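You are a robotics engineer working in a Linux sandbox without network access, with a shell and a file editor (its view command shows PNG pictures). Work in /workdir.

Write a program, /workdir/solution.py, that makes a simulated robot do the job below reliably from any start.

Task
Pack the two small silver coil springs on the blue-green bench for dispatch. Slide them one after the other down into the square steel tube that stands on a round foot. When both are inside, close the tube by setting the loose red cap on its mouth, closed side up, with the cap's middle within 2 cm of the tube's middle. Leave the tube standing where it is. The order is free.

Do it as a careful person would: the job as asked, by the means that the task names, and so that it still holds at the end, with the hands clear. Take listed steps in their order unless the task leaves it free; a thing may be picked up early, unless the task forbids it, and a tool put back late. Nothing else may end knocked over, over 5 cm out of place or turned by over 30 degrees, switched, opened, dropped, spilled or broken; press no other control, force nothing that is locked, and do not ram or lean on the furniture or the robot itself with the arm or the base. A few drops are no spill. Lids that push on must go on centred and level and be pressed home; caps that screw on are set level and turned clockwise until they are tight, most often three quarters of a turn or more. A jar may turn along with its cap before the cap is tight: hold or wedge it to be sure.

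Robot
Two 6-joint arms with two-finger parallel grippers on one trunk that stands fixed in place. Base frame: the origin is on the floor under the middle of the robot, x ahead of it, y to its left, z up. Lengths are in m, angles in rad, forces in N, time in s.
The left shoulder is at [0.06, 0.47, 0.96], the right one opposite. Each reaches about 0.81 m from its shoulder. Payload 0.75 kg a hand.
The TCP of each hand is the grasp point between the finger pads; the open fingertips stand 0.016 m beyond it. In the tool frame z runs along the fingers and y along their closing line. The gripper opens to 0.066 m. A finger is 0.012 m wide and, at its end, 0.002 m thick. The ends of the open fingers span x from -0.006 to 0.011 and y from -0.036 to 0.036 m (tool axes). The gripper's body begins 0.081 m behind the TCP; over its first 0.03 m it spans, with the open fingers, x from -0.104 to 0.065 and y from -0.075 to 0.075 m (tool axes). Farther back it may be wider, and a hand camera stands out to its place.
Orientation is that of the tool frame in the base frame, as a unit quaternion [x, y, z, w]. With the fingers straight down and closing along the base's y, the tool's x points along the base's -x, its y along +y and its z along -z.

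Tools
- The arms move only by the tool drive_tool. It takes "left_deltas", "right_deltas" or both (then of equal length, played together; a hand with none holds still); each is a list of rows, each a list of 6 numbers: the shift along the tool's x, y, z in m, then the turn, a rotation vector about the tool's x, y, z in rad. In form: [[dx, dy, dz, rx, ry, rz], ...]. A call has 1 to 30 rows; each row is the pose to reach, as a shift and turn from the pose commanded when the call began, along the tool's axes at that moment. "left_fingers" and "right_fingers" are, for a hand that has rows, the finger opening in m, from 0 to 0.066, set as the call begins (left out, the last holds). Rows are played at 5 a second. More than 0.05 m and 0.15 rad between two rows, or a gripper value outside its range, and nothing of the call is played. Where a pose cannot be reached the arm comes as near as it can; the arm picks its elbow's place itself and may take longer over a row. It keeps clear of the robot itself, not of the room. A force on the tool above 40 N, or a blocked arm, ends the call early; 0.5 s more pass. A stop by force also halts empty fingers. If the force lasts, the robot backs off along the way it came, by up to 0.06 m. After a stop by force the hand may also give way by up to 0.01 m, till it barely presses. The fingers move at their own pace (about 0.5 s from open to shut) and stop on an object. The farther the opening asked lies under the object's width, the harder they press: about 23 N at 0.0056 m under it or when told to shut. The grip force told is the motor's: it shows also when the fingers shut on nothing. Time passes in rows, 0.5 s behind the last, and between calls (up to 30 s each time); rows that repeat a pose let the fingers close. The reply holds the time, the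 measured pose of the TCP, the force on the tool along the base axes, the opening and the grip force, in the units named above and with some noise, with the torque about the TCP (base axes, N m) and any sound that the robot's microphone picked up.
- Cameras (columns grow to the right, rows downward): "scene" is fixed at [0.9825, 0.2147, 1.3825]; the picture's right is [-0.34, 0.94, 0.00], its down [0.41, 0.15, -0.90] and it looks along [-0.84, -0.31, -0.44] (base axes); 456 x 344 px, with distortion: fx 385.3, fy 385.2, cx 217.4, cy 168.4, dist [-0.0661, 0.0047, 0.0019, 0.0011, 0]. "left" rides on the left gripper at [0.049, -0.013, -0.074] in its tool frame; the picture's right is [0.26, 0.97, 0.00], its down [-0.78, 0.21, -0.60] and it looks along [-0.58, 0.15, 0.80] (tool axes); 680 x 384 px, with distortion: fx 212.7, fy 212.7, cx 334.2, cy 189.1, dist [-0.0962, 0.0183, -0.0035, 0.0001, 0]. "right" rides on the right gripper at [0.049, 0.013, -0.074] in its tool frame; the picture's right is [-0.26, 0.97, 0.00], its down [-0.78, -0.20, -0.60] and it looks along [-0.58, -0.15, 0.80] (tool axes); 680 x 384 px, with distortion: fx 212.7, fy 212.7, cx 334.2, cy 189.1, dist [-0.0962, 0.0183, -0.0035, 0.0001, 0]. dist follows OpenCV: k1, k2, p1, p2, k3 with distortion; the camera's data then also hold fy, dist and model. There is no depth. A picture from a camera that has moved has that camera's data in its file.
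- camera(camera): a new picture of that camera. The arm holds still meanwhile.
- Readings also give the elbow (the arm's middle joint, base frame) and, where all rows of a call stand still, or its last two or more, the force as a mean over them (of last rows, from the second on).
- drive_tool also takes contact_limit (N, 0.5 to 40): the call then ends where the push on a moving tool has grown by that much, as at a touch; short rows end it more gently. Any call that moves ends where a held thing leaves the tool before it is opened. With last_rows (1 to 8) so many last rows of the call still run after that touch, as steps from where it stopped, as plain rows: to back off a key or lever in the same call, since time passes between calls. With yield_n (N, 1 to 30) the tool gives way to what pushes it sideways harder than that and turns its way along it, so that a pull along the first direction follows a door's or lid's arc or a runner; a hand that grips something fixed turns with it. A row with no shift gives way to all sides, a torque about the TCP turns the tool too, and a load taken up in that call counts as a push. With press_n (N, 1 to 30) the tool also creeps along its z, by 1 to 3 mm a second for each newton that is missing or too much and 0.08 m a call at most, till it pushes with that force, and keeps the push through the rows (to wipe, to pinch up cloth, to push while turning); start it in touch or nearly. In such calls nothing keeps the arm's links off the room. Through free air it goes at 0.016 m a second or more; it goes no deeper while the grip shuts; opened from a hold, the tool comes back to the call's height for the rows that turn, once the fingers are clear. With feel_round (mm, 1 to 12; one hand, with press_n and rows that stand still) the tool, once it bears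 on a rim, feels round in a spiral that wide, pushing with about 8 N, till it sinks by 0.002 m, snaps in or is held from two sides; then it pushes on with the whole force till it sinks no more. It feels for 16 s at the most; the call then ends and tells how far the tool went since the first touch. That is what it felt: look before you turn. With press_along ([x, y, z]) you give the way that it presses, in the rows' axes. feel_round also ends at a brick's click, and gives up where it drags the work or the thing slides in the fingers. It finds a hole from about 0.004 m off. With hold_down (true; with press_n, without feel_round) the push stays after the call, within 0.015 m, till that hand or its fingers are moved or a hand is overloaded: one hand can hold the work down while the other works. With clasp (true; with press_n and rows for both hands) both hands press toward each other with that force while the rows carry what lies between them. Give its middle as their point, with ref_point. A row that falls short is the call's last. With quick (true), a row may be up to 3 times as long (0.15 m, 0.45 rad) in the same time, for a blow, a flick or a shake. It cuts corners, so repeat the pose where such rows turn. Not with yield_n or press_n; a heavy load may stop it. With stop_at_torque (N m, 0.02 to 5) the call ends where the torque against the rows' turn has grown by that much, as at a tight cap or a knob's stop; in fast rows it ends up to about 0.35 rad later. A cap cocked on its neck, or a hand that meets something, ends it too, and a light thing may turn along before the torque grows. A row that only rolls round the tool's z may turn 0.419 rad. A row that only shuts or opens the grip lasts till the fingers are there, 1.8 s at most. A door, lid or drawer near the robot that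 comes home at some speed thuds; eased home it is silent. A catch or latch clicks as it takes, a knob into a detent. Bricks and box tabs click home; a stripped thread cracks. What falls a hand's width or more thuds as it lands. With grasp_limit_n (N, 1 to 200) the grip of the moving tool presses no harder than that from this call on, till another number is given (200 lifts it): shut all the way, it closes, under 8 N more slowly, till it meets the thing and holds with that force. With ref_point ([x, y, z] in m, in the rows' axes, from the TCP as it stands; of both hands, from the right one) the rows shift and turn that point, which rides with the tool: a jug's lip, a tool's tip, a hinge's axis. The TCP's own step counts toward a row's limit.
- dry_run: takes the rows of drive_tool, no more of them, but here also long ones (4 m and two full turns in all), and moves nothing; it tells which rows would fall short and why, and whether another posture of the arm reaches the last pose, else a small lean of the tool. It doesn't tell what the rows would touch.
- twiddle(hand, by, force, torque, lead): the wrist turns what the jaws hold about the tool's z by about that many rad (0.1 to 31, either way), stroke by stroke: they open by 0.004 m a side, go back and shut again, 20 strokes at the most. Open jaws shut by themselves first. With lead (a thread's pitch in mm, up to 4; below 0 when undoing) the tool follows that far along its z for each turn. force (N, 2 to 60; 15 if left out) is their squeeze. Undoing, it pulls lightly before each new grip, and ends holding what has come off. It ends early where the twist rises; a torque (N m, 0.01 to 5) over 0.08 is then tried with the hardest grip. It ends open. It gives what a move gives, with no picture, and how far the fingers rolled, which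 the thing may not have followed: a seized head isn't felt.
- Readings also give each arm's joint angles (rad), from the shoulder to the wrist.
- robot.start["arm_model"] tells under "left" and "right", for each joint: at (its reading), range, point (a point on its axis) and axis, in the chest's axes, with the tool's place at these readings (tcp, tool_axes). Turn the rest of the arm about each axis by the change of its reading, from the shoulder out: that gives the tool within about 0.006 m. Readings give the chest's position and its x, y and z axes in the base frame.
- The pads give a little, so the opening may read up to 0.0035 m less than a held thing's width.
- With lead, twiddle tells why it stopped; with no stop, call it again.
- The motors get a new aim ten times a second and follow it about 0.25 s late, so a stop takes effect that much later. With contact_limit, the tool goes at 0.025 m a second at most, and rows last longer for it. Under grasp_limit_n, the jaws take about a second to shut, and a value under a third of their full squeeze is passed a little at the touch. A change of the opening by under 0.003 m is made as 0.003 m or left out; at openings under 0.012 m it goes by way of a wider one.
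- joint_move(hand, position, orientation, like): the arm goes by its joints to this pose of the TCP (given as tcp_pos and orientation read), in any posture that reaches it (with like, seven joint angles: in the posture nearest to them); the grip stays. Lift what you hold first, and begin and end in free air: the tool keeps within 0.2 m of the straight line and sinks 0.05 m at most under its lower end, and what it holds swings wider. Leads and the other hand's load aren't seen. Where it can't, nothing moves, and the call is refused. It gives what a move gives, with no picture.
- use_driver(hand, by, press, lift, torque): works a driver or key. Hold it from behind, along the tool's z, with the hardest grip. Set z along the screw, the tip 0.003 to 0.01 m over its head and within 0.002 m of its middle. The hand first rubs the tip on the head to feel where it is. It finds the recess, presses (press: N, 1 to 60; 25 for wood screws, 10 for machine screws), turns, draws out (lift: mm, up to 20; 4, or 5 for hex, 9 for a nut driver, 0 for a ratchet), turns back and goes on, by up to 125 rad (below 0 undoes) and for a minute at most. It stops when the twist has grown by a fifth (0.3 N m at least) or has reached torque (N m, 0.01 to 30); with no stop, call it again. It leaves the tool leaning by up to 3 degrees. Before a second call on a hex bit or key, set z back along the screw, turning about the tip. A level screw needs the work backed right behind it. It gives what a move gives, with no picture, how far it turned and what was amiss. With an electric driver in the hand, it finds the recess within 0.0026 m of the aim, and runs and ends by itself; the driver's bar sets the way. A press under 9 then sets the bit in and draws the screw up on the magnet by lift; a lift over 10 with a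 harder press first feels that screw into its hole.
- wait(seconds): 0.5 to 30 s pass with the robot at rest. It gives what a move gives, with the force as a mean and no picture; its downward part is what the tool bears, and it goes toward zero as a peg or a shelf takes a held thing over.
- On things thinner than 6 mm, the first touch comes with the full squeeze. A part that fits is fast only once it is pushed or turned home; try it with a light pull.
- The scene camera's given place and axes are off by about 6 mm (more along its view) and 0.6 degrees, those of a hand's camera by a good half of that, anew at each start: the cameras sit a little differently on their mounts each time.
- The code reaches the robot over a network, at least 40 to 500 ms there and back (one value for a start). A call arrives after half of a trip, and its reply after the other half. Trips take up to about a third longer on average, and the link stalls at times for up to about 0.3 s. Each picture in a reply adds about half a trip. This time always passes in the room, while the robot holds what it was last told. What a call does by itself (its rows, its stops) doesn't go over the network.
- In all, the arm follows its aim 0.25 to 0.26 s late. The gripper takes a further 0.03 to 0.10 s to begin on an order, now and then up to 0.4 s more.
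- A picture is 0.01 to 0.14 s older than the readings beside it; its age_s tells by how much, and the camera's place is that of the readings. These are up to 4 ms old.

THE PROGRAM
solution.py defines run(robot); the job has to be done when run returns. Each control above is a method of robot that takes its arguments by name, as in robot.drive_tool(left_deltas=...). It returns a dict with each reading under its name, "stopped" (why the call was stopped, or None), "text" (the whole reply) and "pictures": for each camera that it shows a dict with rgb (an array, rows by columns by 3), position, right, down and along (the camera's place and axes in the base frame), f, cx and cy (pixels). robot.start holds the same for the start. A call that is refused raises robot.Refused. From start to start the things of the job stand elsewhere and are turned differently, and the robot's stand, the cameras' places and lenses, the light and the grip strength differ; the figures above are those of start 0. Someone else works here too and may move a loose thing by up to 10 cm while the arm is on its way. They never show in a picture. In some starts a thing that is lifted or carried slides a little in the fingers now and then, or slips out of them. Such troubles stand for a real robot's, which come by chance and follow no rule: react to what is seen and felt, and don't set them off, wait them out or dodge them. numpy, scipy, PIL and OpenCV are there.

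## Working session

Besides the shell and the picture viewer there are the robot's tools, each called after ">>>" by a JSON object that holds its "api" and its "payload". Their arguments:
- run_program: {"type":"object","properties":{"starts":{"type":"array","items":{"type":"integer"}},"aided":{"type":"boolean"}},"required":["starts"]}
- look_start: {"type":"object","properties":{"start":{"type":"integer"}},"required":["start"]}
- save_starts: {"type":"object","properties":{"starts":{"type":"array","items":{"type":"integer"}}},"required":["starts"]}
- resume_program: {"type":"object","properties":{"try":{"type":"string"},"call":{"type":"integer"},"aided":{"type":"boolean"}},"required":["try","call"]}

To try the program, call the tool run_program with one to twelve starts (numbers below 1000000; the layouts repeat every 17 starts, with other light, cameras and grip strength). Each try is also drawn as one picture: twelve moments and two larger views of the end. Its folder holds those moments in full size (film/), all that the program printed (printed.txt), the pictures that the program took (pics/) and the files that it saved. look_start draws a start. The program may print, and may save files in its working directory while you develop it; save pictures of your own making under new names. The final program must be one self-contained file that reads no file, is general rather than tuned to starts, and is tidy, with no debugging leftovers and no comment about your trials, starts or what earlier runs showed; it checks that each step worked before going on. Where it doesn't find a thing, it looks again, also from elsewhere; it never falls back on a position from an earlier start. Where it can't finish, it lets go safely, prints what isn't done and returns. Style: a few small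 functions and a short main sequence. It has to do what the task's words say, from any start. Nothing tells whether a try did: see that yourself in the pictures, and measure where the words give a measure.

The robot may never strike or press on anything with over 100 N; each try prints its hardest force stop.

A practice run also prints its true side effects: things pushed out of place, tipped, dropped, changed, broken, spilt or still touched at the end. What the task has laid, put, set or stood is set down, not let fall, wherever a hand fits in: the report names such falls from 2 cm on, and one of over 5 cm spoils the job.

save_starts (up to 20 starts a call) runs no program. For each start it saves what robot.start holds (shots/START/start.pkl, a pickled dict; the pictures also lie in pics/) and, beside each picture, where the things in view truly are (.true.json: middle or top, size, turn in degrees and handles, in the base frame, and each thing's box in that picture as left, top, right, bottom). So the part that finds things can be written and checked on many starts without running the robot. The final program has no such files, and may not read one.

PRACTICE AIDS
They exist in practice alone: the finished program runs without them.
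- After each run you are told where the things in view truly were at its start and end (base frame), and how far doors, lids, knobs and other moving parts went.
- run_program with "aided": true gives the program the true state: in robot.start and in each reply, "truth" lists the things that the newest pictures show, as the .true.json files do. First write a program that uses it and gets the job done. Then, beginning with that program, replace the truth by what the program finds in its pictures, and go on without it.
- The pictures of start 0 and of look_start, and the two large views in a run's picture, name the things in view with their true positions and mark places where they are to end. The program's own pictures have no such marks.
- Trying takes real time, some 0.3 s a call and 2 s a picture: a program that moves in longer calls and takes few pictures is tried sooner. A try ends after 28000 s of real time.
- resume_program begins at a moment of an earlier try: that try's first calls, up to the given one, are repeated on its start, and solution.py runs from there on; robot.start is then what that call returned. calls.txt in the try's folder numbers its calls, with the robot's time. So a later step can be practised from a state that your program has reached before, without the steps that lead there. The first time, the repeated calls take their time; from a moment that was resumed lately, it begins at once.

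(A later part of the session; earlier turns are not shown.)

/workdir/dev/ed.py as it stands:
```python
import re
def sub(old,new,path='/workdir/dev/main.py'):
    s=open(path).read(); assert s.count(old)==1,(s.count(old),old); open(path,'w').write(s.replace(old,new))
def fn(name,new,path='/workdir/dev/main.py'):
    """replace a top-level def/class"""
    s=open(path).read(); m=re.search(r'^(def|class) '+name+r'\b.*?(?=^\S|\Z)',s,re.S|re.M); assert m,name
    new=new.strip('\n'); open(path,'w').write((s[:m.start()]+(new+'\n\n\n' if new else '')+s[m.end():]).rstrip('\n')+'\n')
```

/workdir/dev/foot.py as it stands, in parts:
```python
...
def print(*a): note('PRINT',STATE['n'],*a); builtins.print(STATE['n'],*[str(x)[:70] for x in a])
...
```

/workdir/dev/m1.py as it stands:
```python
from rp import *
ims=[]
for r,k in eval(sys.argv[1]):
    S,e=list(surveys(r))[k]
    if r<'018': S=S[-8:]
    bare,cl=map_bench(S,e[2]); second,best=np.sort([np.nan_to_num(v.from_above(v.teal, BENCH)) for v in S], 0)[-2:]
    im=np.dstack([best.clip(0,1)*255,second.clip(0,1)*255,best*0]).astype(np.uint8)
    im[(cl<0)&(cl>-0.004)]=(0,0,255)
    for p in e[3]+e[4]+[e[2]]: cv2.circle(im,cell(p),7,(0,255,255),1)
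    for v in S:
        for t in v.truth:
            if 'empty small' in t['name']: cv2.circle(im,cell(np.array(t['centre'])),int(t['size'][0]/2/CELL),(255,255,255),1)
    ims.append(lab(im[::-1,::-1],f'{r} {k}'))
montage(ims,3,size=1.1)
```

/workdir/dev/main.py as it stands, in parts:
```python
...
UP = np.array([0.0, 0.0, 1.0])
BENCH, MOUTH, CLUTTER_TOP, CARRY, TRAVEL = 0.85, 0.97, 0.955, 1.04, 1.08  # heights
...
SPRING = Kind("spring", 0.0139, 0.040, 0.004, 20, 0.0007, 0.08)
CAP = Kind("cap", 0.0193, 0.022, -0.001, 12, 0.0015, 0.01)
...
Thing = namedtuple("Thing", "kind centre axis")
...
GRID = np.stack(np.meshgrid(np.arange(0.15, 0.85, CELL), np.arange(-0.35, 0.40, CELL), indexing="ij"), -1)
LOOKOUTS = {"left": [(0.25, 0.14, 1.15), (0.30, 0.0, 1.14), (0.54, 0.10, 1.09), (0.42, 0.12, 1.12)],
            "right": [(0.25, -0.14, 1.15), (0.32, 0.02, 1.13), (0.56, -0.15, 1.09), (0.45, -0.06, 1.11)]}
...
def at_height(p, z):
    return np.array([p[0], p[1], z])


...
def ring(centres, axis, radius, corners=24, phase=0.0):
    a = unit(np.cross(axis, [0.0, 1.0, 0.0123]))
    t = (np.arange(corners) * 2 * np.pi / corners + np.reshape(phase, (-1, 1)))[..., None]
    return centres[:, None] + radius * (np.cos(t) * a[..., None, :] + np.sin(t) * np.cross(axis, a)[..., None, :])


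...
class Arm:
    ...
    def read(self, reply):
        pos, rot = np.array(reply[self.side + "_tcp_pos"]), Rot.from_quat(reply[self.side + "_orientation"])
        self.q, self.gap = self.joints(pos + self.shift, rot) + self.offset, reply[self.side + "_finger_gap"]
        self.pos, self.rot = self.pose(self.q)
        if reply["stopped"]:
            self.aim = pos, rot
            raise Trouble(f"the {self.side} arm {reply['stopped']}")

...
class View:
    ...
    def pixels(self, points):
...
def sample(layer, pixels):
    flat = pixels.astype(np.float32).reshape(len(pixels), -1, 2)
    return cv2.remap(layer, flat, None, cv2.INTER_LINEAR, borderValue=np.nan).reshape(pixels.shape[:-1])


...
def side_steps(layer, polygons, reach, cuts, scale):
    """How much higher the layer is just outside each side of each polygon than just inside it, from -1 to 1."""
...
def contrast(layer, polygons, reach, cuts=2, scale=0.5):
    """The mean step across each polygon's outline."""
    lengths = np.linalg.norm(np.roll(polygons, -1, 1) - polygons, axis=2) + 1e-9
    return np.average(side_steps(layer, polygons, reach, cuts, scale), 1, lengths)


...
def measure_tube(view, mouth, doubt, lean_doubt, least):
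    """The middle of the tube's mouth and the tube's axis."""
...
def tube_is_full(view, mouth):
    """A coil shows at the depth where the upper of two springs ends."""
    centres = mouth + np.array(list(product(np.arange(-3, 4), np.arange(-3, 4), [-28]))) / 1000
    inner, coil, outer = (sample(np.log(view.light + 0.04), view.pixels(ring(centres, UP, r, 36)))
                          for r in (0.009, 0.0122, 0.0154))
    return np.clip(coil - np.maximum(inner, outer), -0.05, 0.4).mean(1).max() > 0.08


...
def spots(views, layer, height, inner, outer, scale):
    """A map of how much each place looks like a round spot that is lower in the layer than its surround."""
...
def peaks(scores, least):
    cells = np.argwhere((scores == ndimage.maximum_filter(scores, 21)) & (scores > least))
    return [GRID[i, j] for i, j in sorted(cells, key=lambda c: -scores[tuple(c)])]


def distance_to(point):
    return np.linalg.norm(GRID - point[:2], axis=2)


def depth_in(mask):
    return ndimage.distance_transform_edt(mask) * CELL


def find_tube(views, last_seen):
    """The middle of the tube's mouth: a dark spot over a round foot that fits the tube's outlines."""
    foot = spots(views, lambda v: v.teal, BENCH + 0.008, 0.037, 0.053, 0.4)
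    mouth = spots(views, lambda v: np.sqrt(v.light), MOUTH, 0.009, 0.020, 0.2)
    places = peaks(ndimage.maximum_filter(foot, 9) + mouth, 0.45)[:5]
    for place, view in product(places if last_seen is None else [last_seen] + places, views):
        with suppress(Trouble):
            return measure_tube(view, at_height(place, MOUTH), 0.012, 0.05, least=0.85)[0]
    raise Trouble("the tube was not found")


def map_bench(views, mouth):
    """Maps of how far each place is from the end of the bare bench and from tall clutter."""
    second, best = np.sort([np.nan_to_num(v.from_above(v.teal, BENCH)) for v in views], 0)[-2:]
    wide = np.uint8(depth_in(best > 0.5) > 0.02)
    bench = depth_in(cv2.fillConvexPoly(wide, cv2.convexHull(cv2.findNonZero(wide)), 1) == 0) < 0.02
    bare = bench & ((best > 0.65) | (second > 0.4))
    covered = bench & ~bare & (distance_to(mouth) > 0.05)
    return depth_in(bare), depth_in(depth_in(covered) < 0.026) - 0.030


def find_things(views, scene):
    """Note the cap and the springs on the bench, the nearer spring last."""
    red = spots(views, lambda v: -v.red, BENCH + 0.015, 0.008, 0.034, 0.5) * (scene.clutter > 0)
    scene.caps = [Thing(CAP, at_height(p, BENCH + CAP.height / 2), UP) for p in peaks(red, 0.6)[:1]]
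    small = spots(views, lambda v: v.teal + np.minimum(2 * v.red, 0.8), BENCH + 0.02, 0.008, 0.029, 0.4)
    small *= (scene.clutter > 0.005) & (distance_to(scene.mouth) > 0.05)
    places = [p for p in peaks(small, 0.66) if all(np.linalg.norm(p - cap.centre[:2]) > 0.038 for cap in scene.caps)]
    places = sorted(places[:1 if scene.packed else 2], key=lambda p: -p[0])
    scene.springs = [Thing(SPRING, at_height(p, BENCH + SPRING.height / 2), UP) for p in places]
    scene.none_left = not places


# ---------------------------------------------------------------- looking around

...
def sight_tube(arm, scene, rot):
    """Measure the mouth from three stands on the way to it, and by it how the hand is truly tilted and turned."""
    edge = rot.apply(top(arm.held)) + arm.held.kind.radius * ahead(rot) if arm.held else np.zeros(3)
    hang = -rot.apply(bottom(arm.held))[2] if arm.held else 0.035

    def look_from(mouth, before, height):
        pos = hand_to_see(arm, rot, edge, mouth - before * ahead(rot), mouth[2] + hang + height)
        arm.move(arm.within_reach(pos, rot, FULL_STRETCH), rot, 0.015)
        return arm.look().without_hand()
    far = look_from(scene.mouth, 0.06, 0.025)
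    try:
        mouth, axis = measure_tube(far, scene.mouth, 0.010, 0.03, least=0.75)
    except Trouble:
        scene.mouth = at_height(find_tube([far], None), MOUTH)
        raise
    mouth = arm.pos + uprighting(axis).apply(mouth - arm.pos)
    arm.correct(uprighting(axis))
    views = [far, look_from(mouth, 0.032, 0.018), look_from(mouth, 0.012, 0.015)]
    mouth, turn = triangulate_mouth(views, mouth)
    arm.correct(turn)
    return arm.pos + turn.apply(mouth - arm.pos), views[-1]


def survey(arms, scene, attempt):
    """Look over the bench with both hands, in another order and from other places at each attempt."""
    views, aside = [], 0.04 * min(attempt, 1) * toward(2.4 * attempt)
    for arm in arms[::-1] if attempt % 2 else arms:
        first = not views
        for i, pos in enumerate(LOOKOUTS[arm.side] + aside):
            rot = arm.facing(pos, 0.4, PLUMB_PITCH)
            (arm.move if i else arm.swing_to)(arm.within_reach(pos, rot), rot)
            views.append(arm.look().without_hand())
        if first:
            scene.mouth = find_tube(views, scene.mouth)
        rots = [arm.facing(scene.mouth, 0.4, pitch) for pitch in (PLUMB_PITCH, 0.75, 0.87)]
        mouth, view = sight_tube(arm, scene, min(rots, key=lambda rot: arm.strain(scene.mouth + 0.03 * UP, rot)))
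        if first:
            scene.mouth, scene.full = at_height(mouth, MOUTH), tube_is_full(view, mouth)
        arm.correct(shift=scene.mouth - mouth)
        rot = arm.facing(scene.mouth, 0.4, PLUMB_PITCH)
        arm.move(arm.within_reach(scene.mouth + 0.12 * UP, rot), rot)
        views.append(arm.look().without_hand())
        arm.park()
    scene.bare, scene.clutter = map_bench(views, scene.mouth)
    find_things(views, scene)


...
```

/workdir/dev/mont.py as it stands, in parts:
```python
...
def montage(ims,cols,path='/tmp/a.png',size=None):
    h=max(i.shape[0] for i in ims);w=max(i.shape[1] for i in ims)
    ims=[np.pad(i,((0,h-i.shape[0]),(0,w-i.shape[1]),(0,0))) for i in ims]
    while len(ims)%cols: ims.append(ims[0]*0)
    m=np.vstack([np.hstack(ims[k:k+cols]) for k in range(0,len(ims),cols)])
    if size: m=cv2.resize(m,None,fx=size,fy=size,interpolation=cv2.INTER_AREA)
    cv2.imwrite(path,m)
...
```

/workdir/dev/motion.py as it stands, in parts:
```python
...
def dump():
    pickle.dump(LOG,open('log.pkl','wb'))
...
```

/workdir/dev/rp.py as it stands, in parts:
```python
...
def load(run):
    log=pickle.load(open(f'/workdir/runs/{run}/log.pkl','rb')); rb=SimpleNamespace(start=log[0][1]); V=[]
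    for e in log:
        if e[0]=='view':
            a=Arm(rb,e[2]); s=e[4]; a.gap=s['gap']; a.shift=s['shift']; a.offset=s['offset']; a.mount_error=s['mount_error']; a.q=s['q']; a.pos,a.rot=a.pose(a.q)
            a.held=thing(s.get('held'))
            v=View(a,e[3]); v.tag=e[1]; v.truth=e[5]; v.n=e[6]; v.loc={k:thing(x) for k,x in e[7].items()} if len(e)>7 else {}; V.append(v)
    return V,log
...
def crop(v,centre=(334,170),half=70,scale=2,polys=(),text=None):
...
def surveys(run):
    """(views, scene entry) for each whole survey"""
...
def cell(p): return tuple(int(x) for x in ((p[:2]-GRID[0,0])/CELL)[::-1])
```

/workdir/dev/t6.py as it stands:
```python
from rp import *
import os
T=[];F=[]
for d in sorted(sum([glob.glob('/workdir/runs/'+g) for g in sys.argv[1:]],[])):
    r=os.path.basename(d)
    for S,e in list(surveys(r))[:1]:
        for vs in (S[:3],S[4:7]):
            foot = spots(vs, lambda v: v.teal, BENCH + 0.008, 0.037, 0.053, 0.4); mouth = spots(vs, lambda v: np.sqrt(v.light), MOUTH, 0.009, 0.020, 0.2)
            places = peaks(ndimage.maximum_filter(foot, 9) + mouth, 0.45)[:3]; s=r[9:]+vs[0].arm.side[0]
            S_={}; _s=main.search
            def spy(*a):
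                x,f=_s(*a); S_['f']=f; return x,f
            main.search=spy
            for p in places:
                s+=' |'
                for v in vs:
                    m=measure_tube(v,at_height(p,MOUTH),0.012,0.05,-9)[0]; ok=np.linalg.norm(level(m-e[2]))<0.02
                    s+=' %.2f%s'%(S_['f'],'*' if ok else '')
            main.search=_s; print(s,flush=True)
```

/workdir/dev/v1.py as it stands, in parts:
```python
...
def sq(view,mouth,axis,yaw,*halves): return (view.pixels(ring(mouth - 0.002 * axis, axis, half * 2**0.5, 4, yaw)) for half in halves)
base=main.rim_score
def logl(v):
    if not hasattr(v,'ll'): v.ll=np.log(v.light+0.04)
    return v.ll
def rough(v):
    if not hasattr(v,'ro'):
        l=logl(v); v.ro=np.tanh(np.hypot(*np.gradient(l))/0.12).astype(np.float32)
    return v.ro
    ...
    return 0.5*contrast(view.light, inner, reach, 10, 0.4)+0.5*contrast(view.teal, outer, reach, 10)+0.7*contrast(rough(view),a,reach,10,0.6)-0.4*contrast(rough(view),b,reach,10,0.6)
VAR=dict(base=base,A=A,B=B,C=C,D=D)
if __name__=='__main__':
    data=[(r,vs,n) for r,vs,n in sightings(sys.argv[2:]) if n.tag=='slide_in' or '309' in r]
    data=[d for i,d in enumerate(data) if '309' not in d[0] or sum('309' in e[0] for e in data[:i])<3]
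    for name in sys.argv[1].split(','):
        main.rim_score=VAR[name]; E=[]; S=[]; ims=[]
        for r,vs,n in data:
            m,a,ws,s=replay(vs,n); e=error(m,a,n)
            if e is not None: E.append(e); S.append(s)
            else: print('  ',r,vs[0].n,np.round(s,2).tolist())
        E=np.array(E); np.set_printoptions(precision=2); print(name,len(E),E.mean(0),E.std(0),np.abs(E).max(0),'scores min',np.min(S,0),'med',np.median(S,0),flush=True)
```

View /tmp/a.png

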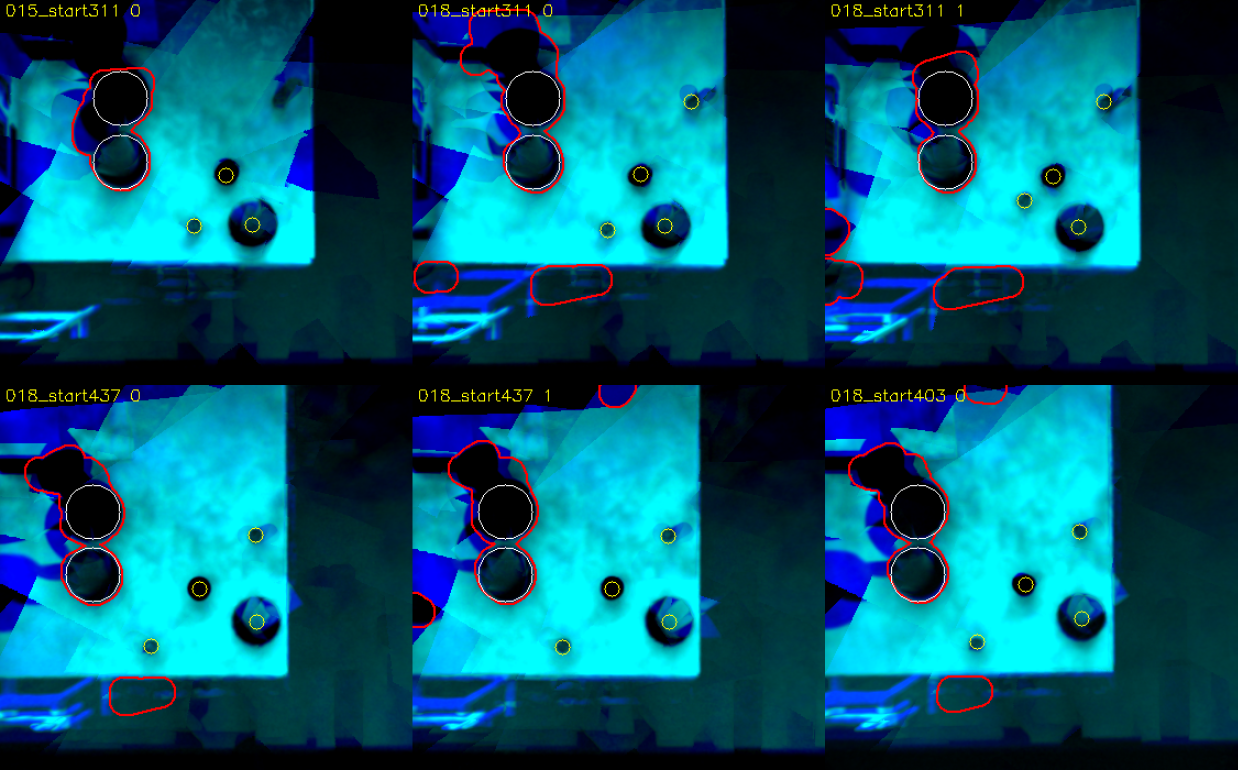

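```bash
cd /workdir/dev; python3 - <<'E'
from ed import *
sub('''    wide = np.uint8(depth_in(best > 0.5) > 0.02)
''','''    patches = ndimage.label(depth_in(best > 0.5) > 0.02)[0]
    wide = np.uint8(patches == 1 + np.bincount(patches.ravel(), minlength=2)[1:].argmax())
''')
E
sed -i 's/montage(ims,3,size=1.1)/montage(ims,5,size=0.75)/' m1.py
python3 m1.py "[('018_start311',k) for k in range(4)]+[('018_start437',1)]+[('018_start%d'%n,0) for n in (309,403,406,411,412,416,426,427,431,437,439)]+[('015_start%d'%n,0) for n in (300,301,302,303)]"
```

```text
(no output)
```

View /tmp/a.png

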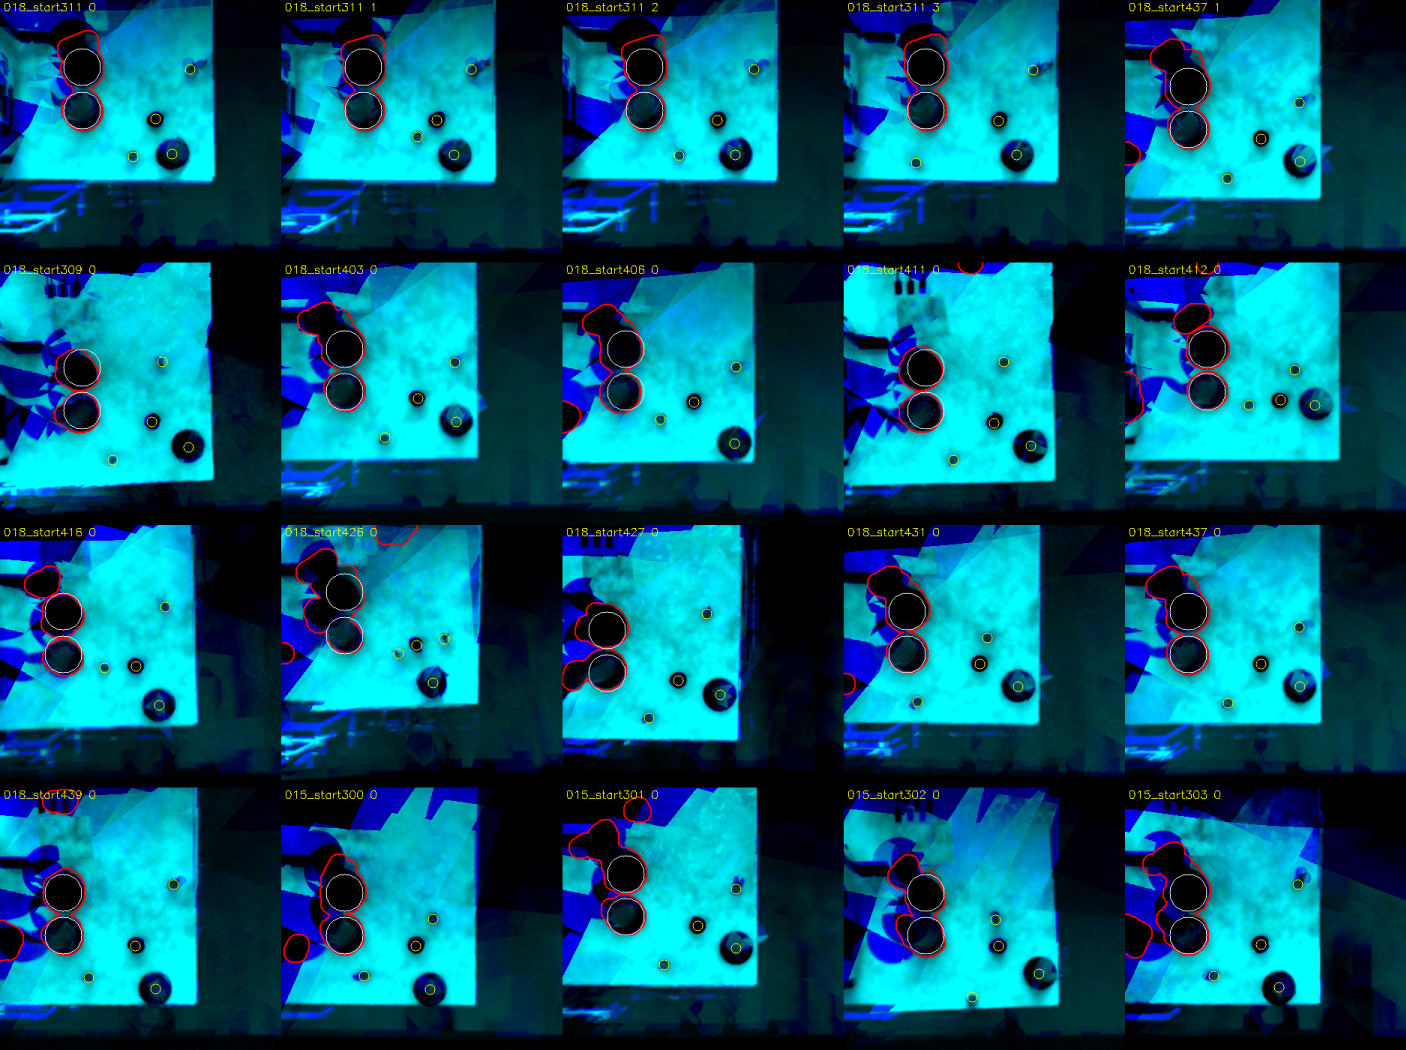

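```bash
cd /workdir/dev; python3 - <<'E'
import re
s=open('v1.py').read()
s=s.replace("base=main.rim_score\n",'''def base(view, mouth, axis, yaw, reach):
    inner, outer = sq(view,mouth,axis,yaw,0.016,0.020)
    return contrast(view.light, inner, reach, 10, 0.4)+0.5*(contrast(view.teal, outer, reach, 10)-contrast(view.light, outer, reach, 10, 0.4))
cur=main.rim_score
def E(view, mouth, axis, yaw, reach):
    a, b = sq(view,mouth,axis,yaw,0.015,0.021)
    return cur(view, mouth, axis, yaw, reach)+0.5*contrast(rough(view),a,reach,10,0.6)
def F(view, mouth, axis, yaw, reach):
    inner, outer = sq(view,mouth,axis,yaw,0.016,0.020)
    lighter = np.array([side_steps(logl(view), inner, reach, 10, 0.8), -side_steps(logl(view), outer, reach, 10, 0.8)])
    return [1, 0.5] @ np.maximum(lighter, -0.7 * lighter).mean(2) + 0.5 * contrast(view.teal, outer, reach, 10)
def G(view, mouth, axis, yaw, reach):
    inner, outer = sq(view,mouth,axis,yaw,0.016,0.020)
    lighter = np.array([side_steps(view.light, inner, reach, 10, 0.2), -side_steps(view.light, outer, reach, 10, 0.2)])
    return [1, 0.5] @ np.maximum(lighter, -0.7 * lighter).mean(2) + 0.5 * contrast(view.teal, outer, reach, 10)
''').replace("VAR=dict(","VAR=dict(cur=cur,E=E,F=F,G=G,").replace("if n.tag=='slide_in' or '309' in r]","if n.tag=='slide_in']").replace("E=[]; S=[]","E_=[]; S=[]").replace("E.append(e)","E_.append(e)").replace("E=np.array(E); np.set_printoptions(precision=2); print(name,len(E),E.mean(0),E.std(0),np.abs(E).max(0)","Q=np.array(E_); pickle.dump(Q,open('/tmp/q_'+name,'wb')); np.set_printoptions(precision=2); print(name,len(Q),Q.mean(0),Q.std(0),np.sort(np.abs(Q),0)[-3:].T.ravel()")
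open('v1.py','w').write(s)
E
(time python3 v1.py cur,base,E '015_*' '018_*' > /tmp/o1 2>&1 &  python3 v1.py C,F,G '015_*' '018_*' > /tmp/o2 2>&1; wait); cat /tmp/o1 /tmp/o2
```

```text
cur 47 [-0.07  0.17  0.11] [0.82 0.72 1.72] [1.44 1.6  2.83 1.64 1.65 1.72 3.46 4.17 4.26] scores min [1.2  0.82] med [1.5  1.16]
base 47 [-0.09  0.13  0.18] [0.8  0.72 1.63] [1.44 1.6  2.88 1.61 1.67 1.67 3.46 3.85 4.17] scores min [1.16 0.8 ] med [1.5  1.15]
E 47 [-0.96  0.    1.14] [1.02 0.69 1.88] [2.33 2.48 5.49 1.27 1.34 1.54 4.7  5.62 5.77] scores min [1.37 1.09] med [1.77 1.44]
C 47 [-0.58  0.09  0.68] [0.81 0.65 1.53] [1.78 2.22 3.07 1.16 1.48 1.59 3.78 4.38 4.55] scores min [1.62 1.21] med [2.02 1.61]
F 47 [-0.77  0.03  1.22] [1.01 0.69 1.96] [2.28 2.3  4.46 1.27 1.35 1.57 4.91 6.33 7.27] scores min [1.35 0.98] med [1.55 1.26]
G 47 [-0.45  0.21  0.96] [0.87 0.69 1.76] [1.72 2.   2.76 1.32 1.33 1.81 4.03 4.3  5.75] scores min [1.48 1.09] med [1.75 1.41]
real	3m19.408s
user	3m15.778s
sys	0m2.229s
```

```bash
cd /workdir/dev; python3 - <<'E'
from rp import *
import os
ims=[]
for d in sorted(glob.glob('/workdir/runs/018_*')):
    r=os.path.basename(d); V,log=load(r)
    L=[v for v in V if v.tag=='slide_in' and not v.arm.held]
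    W=[v for i,v in enumerate(V[:-1]) if v.tag=='look_from' and V[i+1].tag!='look_from' and not v.arm.held][:1]
    s=r
    for v in W+L:
        m=measure_tube(v,v.loc['mouth'],0.003,0.04,0)[0]
        centres = m + np.array(list(product(np.arange(-3, 4), np.arange(-3, 4), [-28]))) / 1000
        inner, coil, outer = (sample(np.log(v.light + 0.04), v.pixels(ring(centres, UP, r_, 36))) for r_ in (0.009, 0.0122, 0.0154))
        f=np.clip(coil - np.maximum(inner, outer), -0.05, 0.4).mean(1).max(); s+=' %.3f'%f
        ims.append(crop(v,v.pixels(m),34,2,text='%s %.2f'%(r[9:],f)))
    print(s)
montage(ims,9)
E
```

```text
018_start309 0.036 0.047 0.203
018_start311 -0.027 -0.004 0.131
018_start403 -0.024 0.007 0.244
018_start406 -0.029 0.014 0.295
018_start411 -0.013 -0.007 0.273
018_start412 -0.019 -0.015 0.224
018_start416 -0.029 -0.002 0.217
018_start426 -0.029 -0.001 0.097
018_start427 -0.013 -0.005 0.319
018_start431 -0.015 -0.011 0.239
018_start437 -0.017 0.009 0.224
018_start439 -0.015 -0.011 0.113
```

View /tmp/a.png

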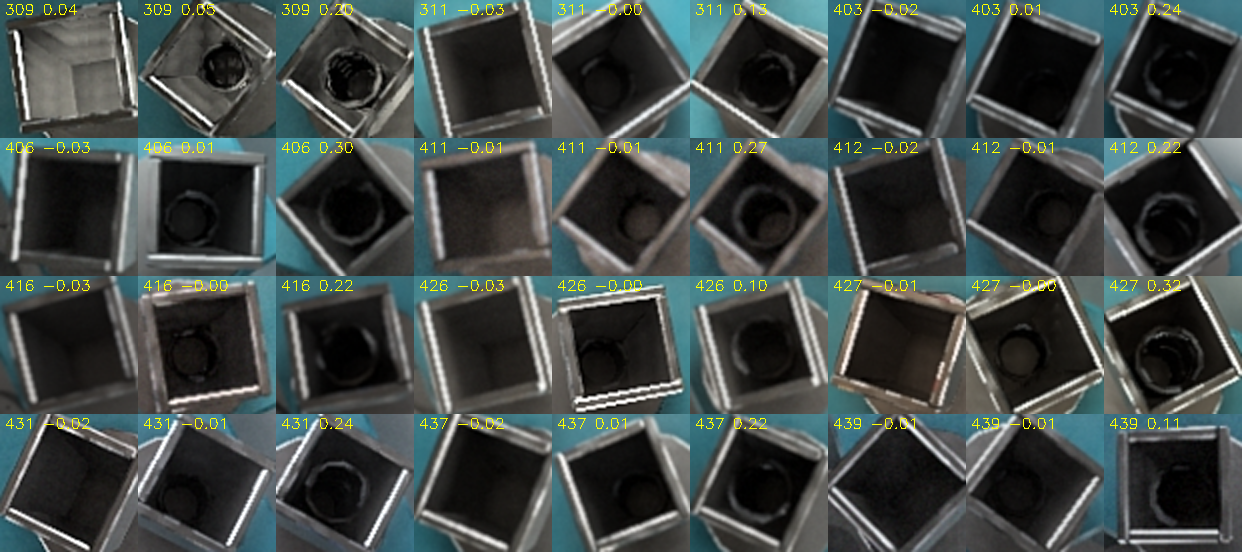

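```bash
cd /workdir/dev; sed -i 's/for vs in (S\[:3\],S\[4:7\]):/for vs in (S[:4],S[5:9]):/' t6.py; python3 t6.py '018_*' > /tmp/o1 2>&1 & cd /workdir/dev; cat > t8.py <<'E'
from rp import *
import os
for d in sorted(sum([glob.glob('/workdir/runs/'+g) for g in sys.argv[1:]],[])):
    r=os.path.basename(d)
    for S,e in list(surveys(r))[:1]:
        sc=SimpleNamespace(mouth=e[2]); bare,cl=map_bench(S,e[2])
        red = spots(S, lambda v: -v.red, BENCH + 0.015, 0.008, 0.034, 0.5) * (cl > 0)
        small = spots(S, lambda v: v.teal + np.minimum(2 * v.red, 0.8), BENCH + 0.02, 0.008, 0.029, 0.4)*(cl > 0.005) * (distance_to(e[2]) > 0.05)
        f=lambda m:[(round(float(m[cell(p+1e-6)[::-1]]),2),tuple(np.round(p*100).astype(int).tolist())) for p in peaks(m,0.3)[:4]]
        print(r[9:],'cap',f(red)[:2],'springs',f(small))
E
python3 t8.py '018_*'; wait; cat /tmp/o1
```

```text
309 cap [(0.98, (42, -1)), (0.68, (62, 31))] springs [(0.96, (32, 10)), (0.91, (58, -3)), (0.83, (33, 36)), (0.68, (75, 25))]
311 cap [(0.96, (53, -2)), (0.45, (64, 12))] springs [(0.95, (43, 4)), (0.78, (66, -11)), (0.61, (49, 0)), (0.6, (43, 35))]
403 cap [(1.0, (49, 3))] springs [(0.94, (38, 12)), (0.92, (58, -6)), (0.66, (32, 32)), (0.65, (46, -3))]
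406 cap [(1.0, (48, 5)), (0.35, (63, 19))] springs [(0.93, (43, 14)), (0.83, (57, -6)), (0.69, (32, 36)), (0.61, (45, 4))]
411 cap [(0.99, (42, 0)), (0.64, (63, 31))] springs [(0.96, (32, 11)), (0.92, (58, -3)), (0.76, (33, 37)), (0.69, (76, 25))]
412 cap [(0.99, (48, -2)), (0.31, (70, 29))] springs [(0.95, (47, 7)), (0.92, (56, -5)), (0.78, (38, 35)), (0.71, (32, 37))]
416 cap [(1.0, (47, 4)), (0.55, (69, 36))] springs [(0.95, (47, 12)), (0.92, (63, -4)), (0.64, (30, 36)), (0.63, (67, 34))]
426 cap [(1.0, (53, 4)), (0.53, (72, 37))] springs [(0.95, (54, -4)), (0.95, (51, 9)), (0.69, (69, 35)), (0.61, (45, -5))]
427 cap [(0.99, (43, 9)), (0.43, (54, 24))] springs [(0.96, (61, 1)), (0.95, (33, 17)), (0.66, (28, 30)), (0.58, (36, 1))]
431 cap [(0.99, (48, 4))] springs [(0.95, (38, 20)), (0.91, (55, 2)), (0.65, (32, 32)), (0.63, (39, -2))]
437 cap [(0.99, (48, 4))] springs [(0.95, (37, 12)), (0.91, (58, -7)), (0.66, (38, -3)), (0.64, (31, 32))]
439 cap [(1.0, (43, 4)), (0.39, (64, 36))] springs [(0.94, (34, 16)), (0.93, (59, -6)), (0.62, (27, 28)), (0.57, (35, 2))]
309r | 0.95* 1.30* 0.21* 1.34* | 0.05 0.31 0.52 0.39 | 0.30 0.35 0.36 0.14
309l | 1.54* 1.45* 0.08 0.87* | 0.38 0.47 0.25 0.41 | 0.42 0.41 0.39 0.28
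311r | 1.74* 0.06* 0.20* 1.27* | 0.03 0.37 0.59 0.30 | 0.43 0.34 0.43 0.55
311l | 0.46 0.56 0.28 0.32 | 0.74* 1.65* 0.12* 0.50* | 0.49 0.55 0.35 0.38
403r | 1.64* 0.25 0.17* 1.25* | 0.03 0.21 0.50 0.25 | 0.01 0.18 0.51 0.25
403l | 1.20* 1.52* 0.18* 1.18* | 0.05 0.35 0.42 0.48 | 0.43 0.36 0.15 0.44
406r | 1.54* 1.11* 0.03* 1.19* | 0.07 0.15 0.42 0.15 | 0.32 0.23 0.11 0.19
406l | 1.67* 1.62* 0.16* 0.43 | 0.34 0.38 0.42 0.45 | 0.40 0.33 0.10 0.23
411r | 0.87* 1.20* 0.17* 1.31* | 0.02 0.33 0.58 0.40 | 0.02 0.35 0.34 0.15
411l | 1.65* 1.47* 0.03 0.96* | 0.39 0.50 0.33 0.42 | 0.45 0.20 0.40 0.32
412r | 1.38* 0.15 0.74* 1.24* | 0.10 0.30 0.65 0.40 | 0.34 0.19 0.13 0.17
412l | 0.20* 1.63* 0.26 1.63* | 0.10 0.34 0.38 0.38 | 0.27 0.42 0.32 0.29
416r | 1.35* 0.71* 0.45 0.98* | 0.08 0.23 0.55 0.30 | 0.33 0.29 0.31 0.38
416l | 1.73* 1.36* 0.37* 0.23* | 0.06 0.38 0.42 0.44 | 0.51 0.39 0.21 0.44
426r | 1.74* 0.33 1.03* 1.25* | 0.17 0.30 0.33 0.34 | 0.43 0.28 0.40 0.28
426l | 1.80* 1.70* 0.20* 1.10* | 0.67 0.71 0.55 0.59 | 0.71 0.65 0.14 0.57
427r | 1.85* 0.72* 0.79* 1.38* | -0.00 0.17 0.64 0.18 | 0.12 0.20 0.41 0.35
427l | 1.56* 1.48* 0.52* 0.52* | 0.49 0.10 0.28 0.49 | 0.50 -0.00 0.01 0.27
431r | 1.75* 0.39* 0.11* 1.42* | 0.01 0.20 0.57 0.17 | 0.31 0.25 0.11 0.23
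431l | 0.63* 1.62* 0.17* 1.57* | 0.10 0.12 0.41 0.42 | 0.36 0.39 0.17 0.27
437r | 1.75* 0.23 0.19* 1.31* | 0.01 0.25 0.68 0.26 | 0.51 0.26 0.33 0.32
437l | 1.37* 1.69* 0.20* 0.41* | 0.06 0.34 0.41 0.49 | 0.46 0.44 0.17 0.43
439r | 1.62* 1.17* 0.29 0.22* | 0.01 0.26 0.50 0.36 | 0.13 1.16* 0.42 0.32
439l | 1.51* 1.25* 0.86* 0.23 | 0.54 0.59 0.32 0.46 | 0.48 0.48 0.28 0.32
```

```bash
cd /workdir/dev; python3 - <<'E'
from rp import *
ims=[]
L=lambda v: v.teal + np.minimum(2 * v.red, 0.8)
for r,pts in [('018_start309',[(33,36),(75,25)]),('018_start412',[(38,35),(32,37)]),('018_start311',[(66,-11),(49,0)]),('018_start437',[(38,-3)]),('018_start426',[(69,35)])]:
    S,e=list(surveys(r))[0]
    one=[spots([v,v],L,BENCH + 0.02, 0.008, 0.029, 0.4) for v in S]; bare,cl=map_bench(S,e[2])
    for p in pts:
        p=np.array([*p,87])/100; near=distance_to(p)<0.008; sc=np.array([o[near].max() for o in one])
        print(r,p*100,np.round(np.sort(sc)[::-1][:5],2).tolist(),'dist to wide bare',round(depth_in(bare<0.03)[near].min(),3))
        for k in np.argsort(-sc)[:3]: ims.append(crop(S[k],S[k].pixels(p),40,2,text='%s %d %.2f'%(r[9:],k,sc[k])))
montage(ims,6)
E
```

```text
018_start309 [33. 36. 87.] [0.8799999952316284, 0.8199999928474426, 0.17000000178813934, 0.0, 0.0] dist to wide bare 0.01
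018_start309 [75. 25. 87.] [0.7099999785423279, 0.6800000071525574, 0.18000000715255737, 0.0, 0.0] dist to wide bare 0.084
018_start412 [38. 35. 87.] [0.8299999833106995, 0.7400000095367432, 0.7099999785423279, 0.07999999821186066, 0.0] dist to wide bare 0.002
018_start412 [32. 37. 87.] [0.8299999833106995, 0.5899999737739563, 0.3400000035762787, 0.1899999976158142, 0.18000000715255737] dist to wide bare 0.028
018_start311 [ 66. -11.  87.] [0.8299999833106995, 0.75, 0.6000000238418579, 0.5099999904632568, 0.4099999964237213] dist to wide bare 0.034
018_start311 [49.  0. 87.] [0.6399999856948853, 0.5799999833106995, 0.5099999904632568, 0.5, 0.49000000953674316] dist to wide bare 0.006
018_start437 [38. -3. 87.] [0.6899999976158142, 0.6800000071525574, 0.6600000262260437, 0.6200000047683716, 0.47999998927116394] dist to wide bare 0.013
018_start426 [69. 35. 87.] [0.7200000286102295, 0.6600000262260437, 0.5299999713897705, 0.4000000059604645, 0.07000000029802322] dist to wide bare 0.025
```

View /tmp/a.png

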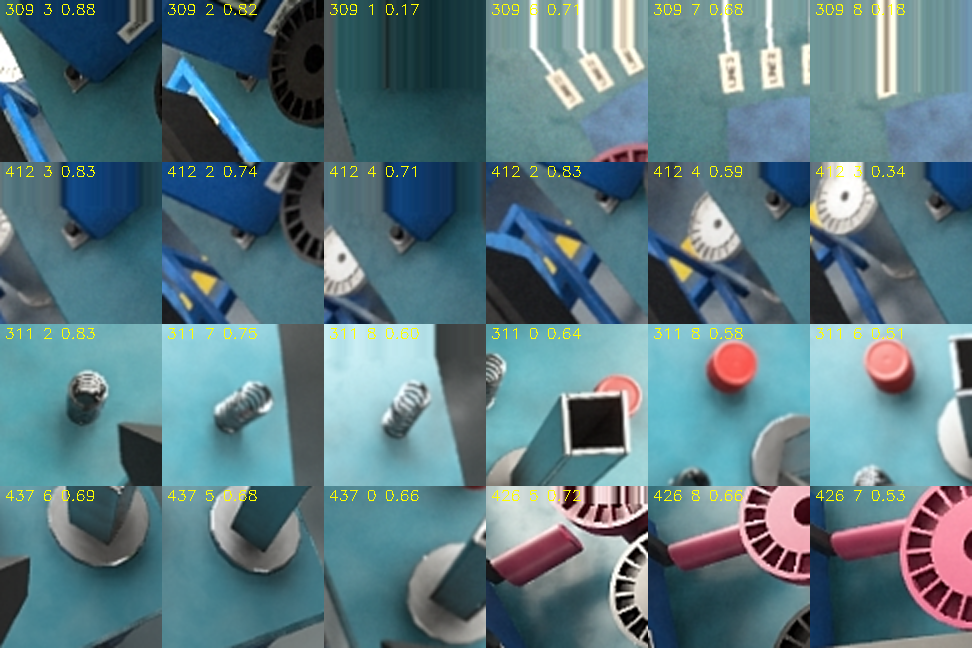

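```bash
cd /workdir/dev; python3 - <<'E'
from ed import *
sub('''LOOKOUTS = {"left"''','''WORK_AREA = (GRID[..., 0] < 0.72) & (np.abs(GRID[..., 1]) < 0.30)
LOOKOUTS = {"left"''')
fn('find_things','''
def find_things(views, scene):
    """Note the cap and the springs on the bench, the nearer spring last."""
    free = WORK_AREA & (scene.clutter > 0.005) & (distance_to(scene.mouth) > 0.056)
    red = spots(views, lambda v: -v.red, BENCH + 0.015, 0.008, 0.034, 0.5)
    scene.caps = [Thing(CAP, at_height(p, BENCH + CAP.height / 2), UP) for p in peaks(red * free, 0.7)[:1]]
    for cap in scene.caps:
        free &= distance_to(cap.centre) > 0.038
    small = spots(views, lambda v: v.teal + np.minimum(2 * v.red, 0.8), BENCH + 0.02, 0.008, 0.029, 0.4)
    places = sorted(peaks(small * free, 0.66)[:1 if scene.packed else 2], key=lambda p: -p[0])
    scene.springs = [Thing(SPRING, at_height(p, BENCH + SPRING.height / 2), UP) for p in places]
    scene.none_left = not places
''')
sub('least=0.85','least=0.95'); sub('least=0.75','least=0.8'); sub('.mean(1).max() > 0.08','.mean(1).max() > 0.07')
E
cat > t8.py <<'E'
from rp import *
import os
_p=main.peaks
def spy(m,l):
    print([(round(float(m[cell(p+1e-6)[::-1]]),2),tuple(np.round(p*100).astype(int).tolist())) for p in _p(m,0.4)[:4]],end=' '); return _p(m,l)
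main.peaks=spy
for d in sorted(sum([glob.glob('/workdir/runs/'+g) for g in sys.argv[1:]],[])):
    r=os.path.basename(d)
    for S,e in list(surveys(r)):
        sc=SimpleNamespace(mouth=e[2],packed=0); sc.bare,sc.clutter=map_bench(S,e[2]); print(r[9:],end=' '); main.find_things(S,sc); print()
E
python3 t8.py '018_*'; cat hook.py hook2.py
```

```text
309 [(0.98, (42, -1)), (0.63, (62, 30))] [(0.96, (32, 10)), (0.91, (58, -3)), (0.59, (26, 27)), (0.57, (59, 30))] 
311 [(0.96, (53, -2))] [(0.95, (43, 4)), (0.78, (66, -11)), (0.61, (49, 0)), (0.54, (34, 26))] 
311 [(0.99, (53, -2))] [(0.95, (48, 4)), (0.68, (66, -11)), (0.64, (36, 19)), (0.59, (37, 26))] 
311 [(0.99, (53, -2))] [(0.95, (43, 9)), (0.84, (66, -11)), (0.63, (50, 0)), (0.59, (35, 22))] 
311 [(0.99, (53, -1))] [(0.95, (41, 21)), (0.73, (66, -11)), (0.6, (49, -1)), (0.58, (46, -11))] 
403 [(1.0, (49, 3))] [(0.94, (38, 12)), (0.92, (58, -6)), (0.62, (45, 3)), (0.59, (32, 30))] 
406 [(1.0, (48, 5))] [(0.93, (43, 14)), (0.83, (57, -6)), (0.58, (32, 30)), (0.57, (32, 26))] 
411 [(0.99, (42, 0)), (0.63, (63, 30))] [(0.96, (32, 11)), (0.92, (58, -3)), (0.63, (60, 29)), (0.57, (27, 27))] 
412 [(0.99, (48, -2))] [(0.95, (47, 7)), (0.92, (56, -5)), (0.68, (32, 30)), (0.64, (32, 26))] 
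416 [(1.0, (47, 4))] [(0.95, (47, 12)), (0.92, (63, -4)), (0.58, (31, 26)), (0.57, (46, 18))] 
426 [(1.0, (53, 4))] [(0.95, (54, -4)), (0.95, (51, 9)), (0.61, (35, 28)), (0.57, (49, 2))] 
427 [(0.99, (43, 9))] [(0.96, (61, 1)), (0.95, (33, 17)), (0.66, (28, 30)), (0.53, (44, 22))] 
431 [(0.99, (48, 4))] [(0.95, (38, 20)), (0.91, (55, 2)), (0.6, (32, 28)), (0.55, (31, 9))] 
437 [(0.99, (48, 4))] [(0.95, (37, 12)), (0.91, (58, -7)), (0.6, (44, 3)), (0.58, (31, 30))] 
437 [(0.99, (48, 4))] [(0.95, (37, 13)), (0.94, (57, -7)), (0.63, (44, 3)), (0.59, (38, -3))] 
439 [(1.0, (43, 4))] [(0.94, (34, 16)), (0.93, (59, -6)), (0.62, (27, 28)), (0.53, (39, 4))] 


# ---- provoked troubles (dev only)
def which():
    t=[t for t in LOG[0][1]['truth'] if 'pot' in t['name']][0]; return int(round(abs(t['yaw'])))
_mh=measure_held
def measure_held(arm,scene):
    v=_mh(arm,scene); k=arm.held.kind.name; STATE[k]=STATE.get(k,0)+1
    if k==DROP and STATE[k]==1:
        note('HOOK drop',STATE['n']); arm.play([arm.aim]*2,**{arm.side+'_fingers':0.045}); arm.grip(0.0)
    return v


# ---- provoked troubles (dev only): lay the first spring down, drop the cap
_mh=measure_held
def measure_held(arm,scene):
    v=_mh(arm,scene); k=arm.held.kind.name; STATE[k]=STATE.get(k,0)+1
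    if k=='cap' and STATE[k]==1:
        note('HOOK drop',STATE['n']); arm.play([arm.aim]*2,**{arm.side+'_fingers':0.055}); arm.grip(0.0)
        raise Trouble('dropped')
    if k=='spring' and STATE[k]==1:
        t=Rot.from_rotvec([0,0.9,0]); arm.held=Thing(SPRING,t.apply(arm.held.centre),t.apply(arm.held.axis)); note('HOOK lay',STATE['n'])
        raise Trouble('lay')
    return v
```

```bash
cd /workdir/dev; python3 - <<'E'
from ed import *
sub('''    """Maps of how far each place is from the end of the bare bench and from tall clutter."""''','''    """Maps of the bench, and of how far each place is from the end of its bare part and from tall clutter."""''')
sub('return depth_in(bare), depth_in(','return bench, depth_in(bare), depth_in(')
sub('scene.bare, scene.clutter = map_bench','scene.bench, scene.bare, scene.clutter = map_bench')
sub('free = WORK_AREA & (scene','free = WORK_AREA & scene.bench & (scene')
E
sed -i 's/sc.bare,sc.clutter=map_bench/sc.bench,sc.bare,sc.clutter=map_bench/' t8.py; sed -i 's/bare,cl=map_bench/_,bare,cl=map_bench/' m1.py
sed -i 's/for S,e in list(surveys(r)):/for S,e in list(surveys(r))[:1]:\n        S=S if r>"018" else S[-8:]/' t8.py
python3 t8.py '018_*' '015_start30[0-8]' | sed 's/^\([0-9]*\) \[[^]]*\]/\1/'; cp main.py ../solution.py; awk 'length>120' main.py
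```

```text
300 [(0.96, (35, 18)), (0.93, (50, -1)), (0.56, (27, 28)), (0.55, (43, 18))] 
301 [(0.95, (38, 13)), (0.88, (58, -6)), (0.55, (46, 19)), (0.52, (32, 25))] 
302 [(0.89, (50, -1)), (0.86, (29, 6)), (0.69, (38, 0)), (0.6, (27, 26))] 
303 [(0.96, (35, 16)), (0.86, (59, -6)), (0.59, (27, 27)), (0.52, (63, 19))] 
304 [(0.95, (43, 13)), (0.83, (57, -7)), (0.59, (44, 4)), (0.55, (47, 19))] 
305 [(0.96, (33, 14)), (0.85, (55, -10)), (0.54, (27, 30)), (0.53, (41, 14))] 
306 [(0.96, (47, 13)), (0.87, (55, -7)), (0.58, (42, -3)), (0.54, (48, 19))] 
307 [(0.94, (51, 9)), (0.91, (55, -3)), (0.56, (41, 5)), (0.54, (56, 17))] 
308 [(0.95, (33, 17)), (0.91, (61, 1)), (0.6, (27, 29)), (0.54, (44, 22))] 
309 [(0.96, (32, 10)), (0.91, (58, -3)), (0.59, (26, 27)), (0.54, (44, 13))] 
311 [(0.95, (43, 4)), (0.78, (66, -11)), (0.61, (49, 0)), (0.52, (46, -11))] 
403 [(0.94, (38, 12)), (0.92, (58, -6)), (0.62, (45, 3)), (0.59, (32, 30))] 
406 [(0.93, (43, 14)), (0.83, (57, -6)), (0.58, (32, 30)), (0.57, (32, 26))] 
411 [(0.96, (32, 11)), (0.92, (58, -3)), (0.63, (60, 29)), (0.57, (27, 27))] 
412 [(0.95, (47, 7)), (0.92, (56, -5)), (0.68, (32, 30)), (0.64, (32, 26))] 
416 [(0.95, (47, 12)), (0.92, (63, -4)), (0.58, (31, 26)), (0.57, (46, 18))] 
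426 [(0.95, (54, -4)), (0.95, (51, 9)), (0.61, (35, 28)), (0.57, (49, 2))] 
427 [(0.96, (61, 1)), (0.95, (33, 17)), (0.66, (28, 30)), (0.53, (44, 22))] 
431 [(0.95, (38, 20)), (0.91, (55, 2)), (0.6, (32, 28)), (0.54, (49, 17))] 
437 [(0.95, (37, 12)), (0.91, (58, -7)), (0.6, (44, 3)), (0.58, (31, 30))] 
439 [(0.94, (34, 16)), (0.93, (59, -6)), (0.62, (27, 28)), (0.53, (39, 4))] 
```

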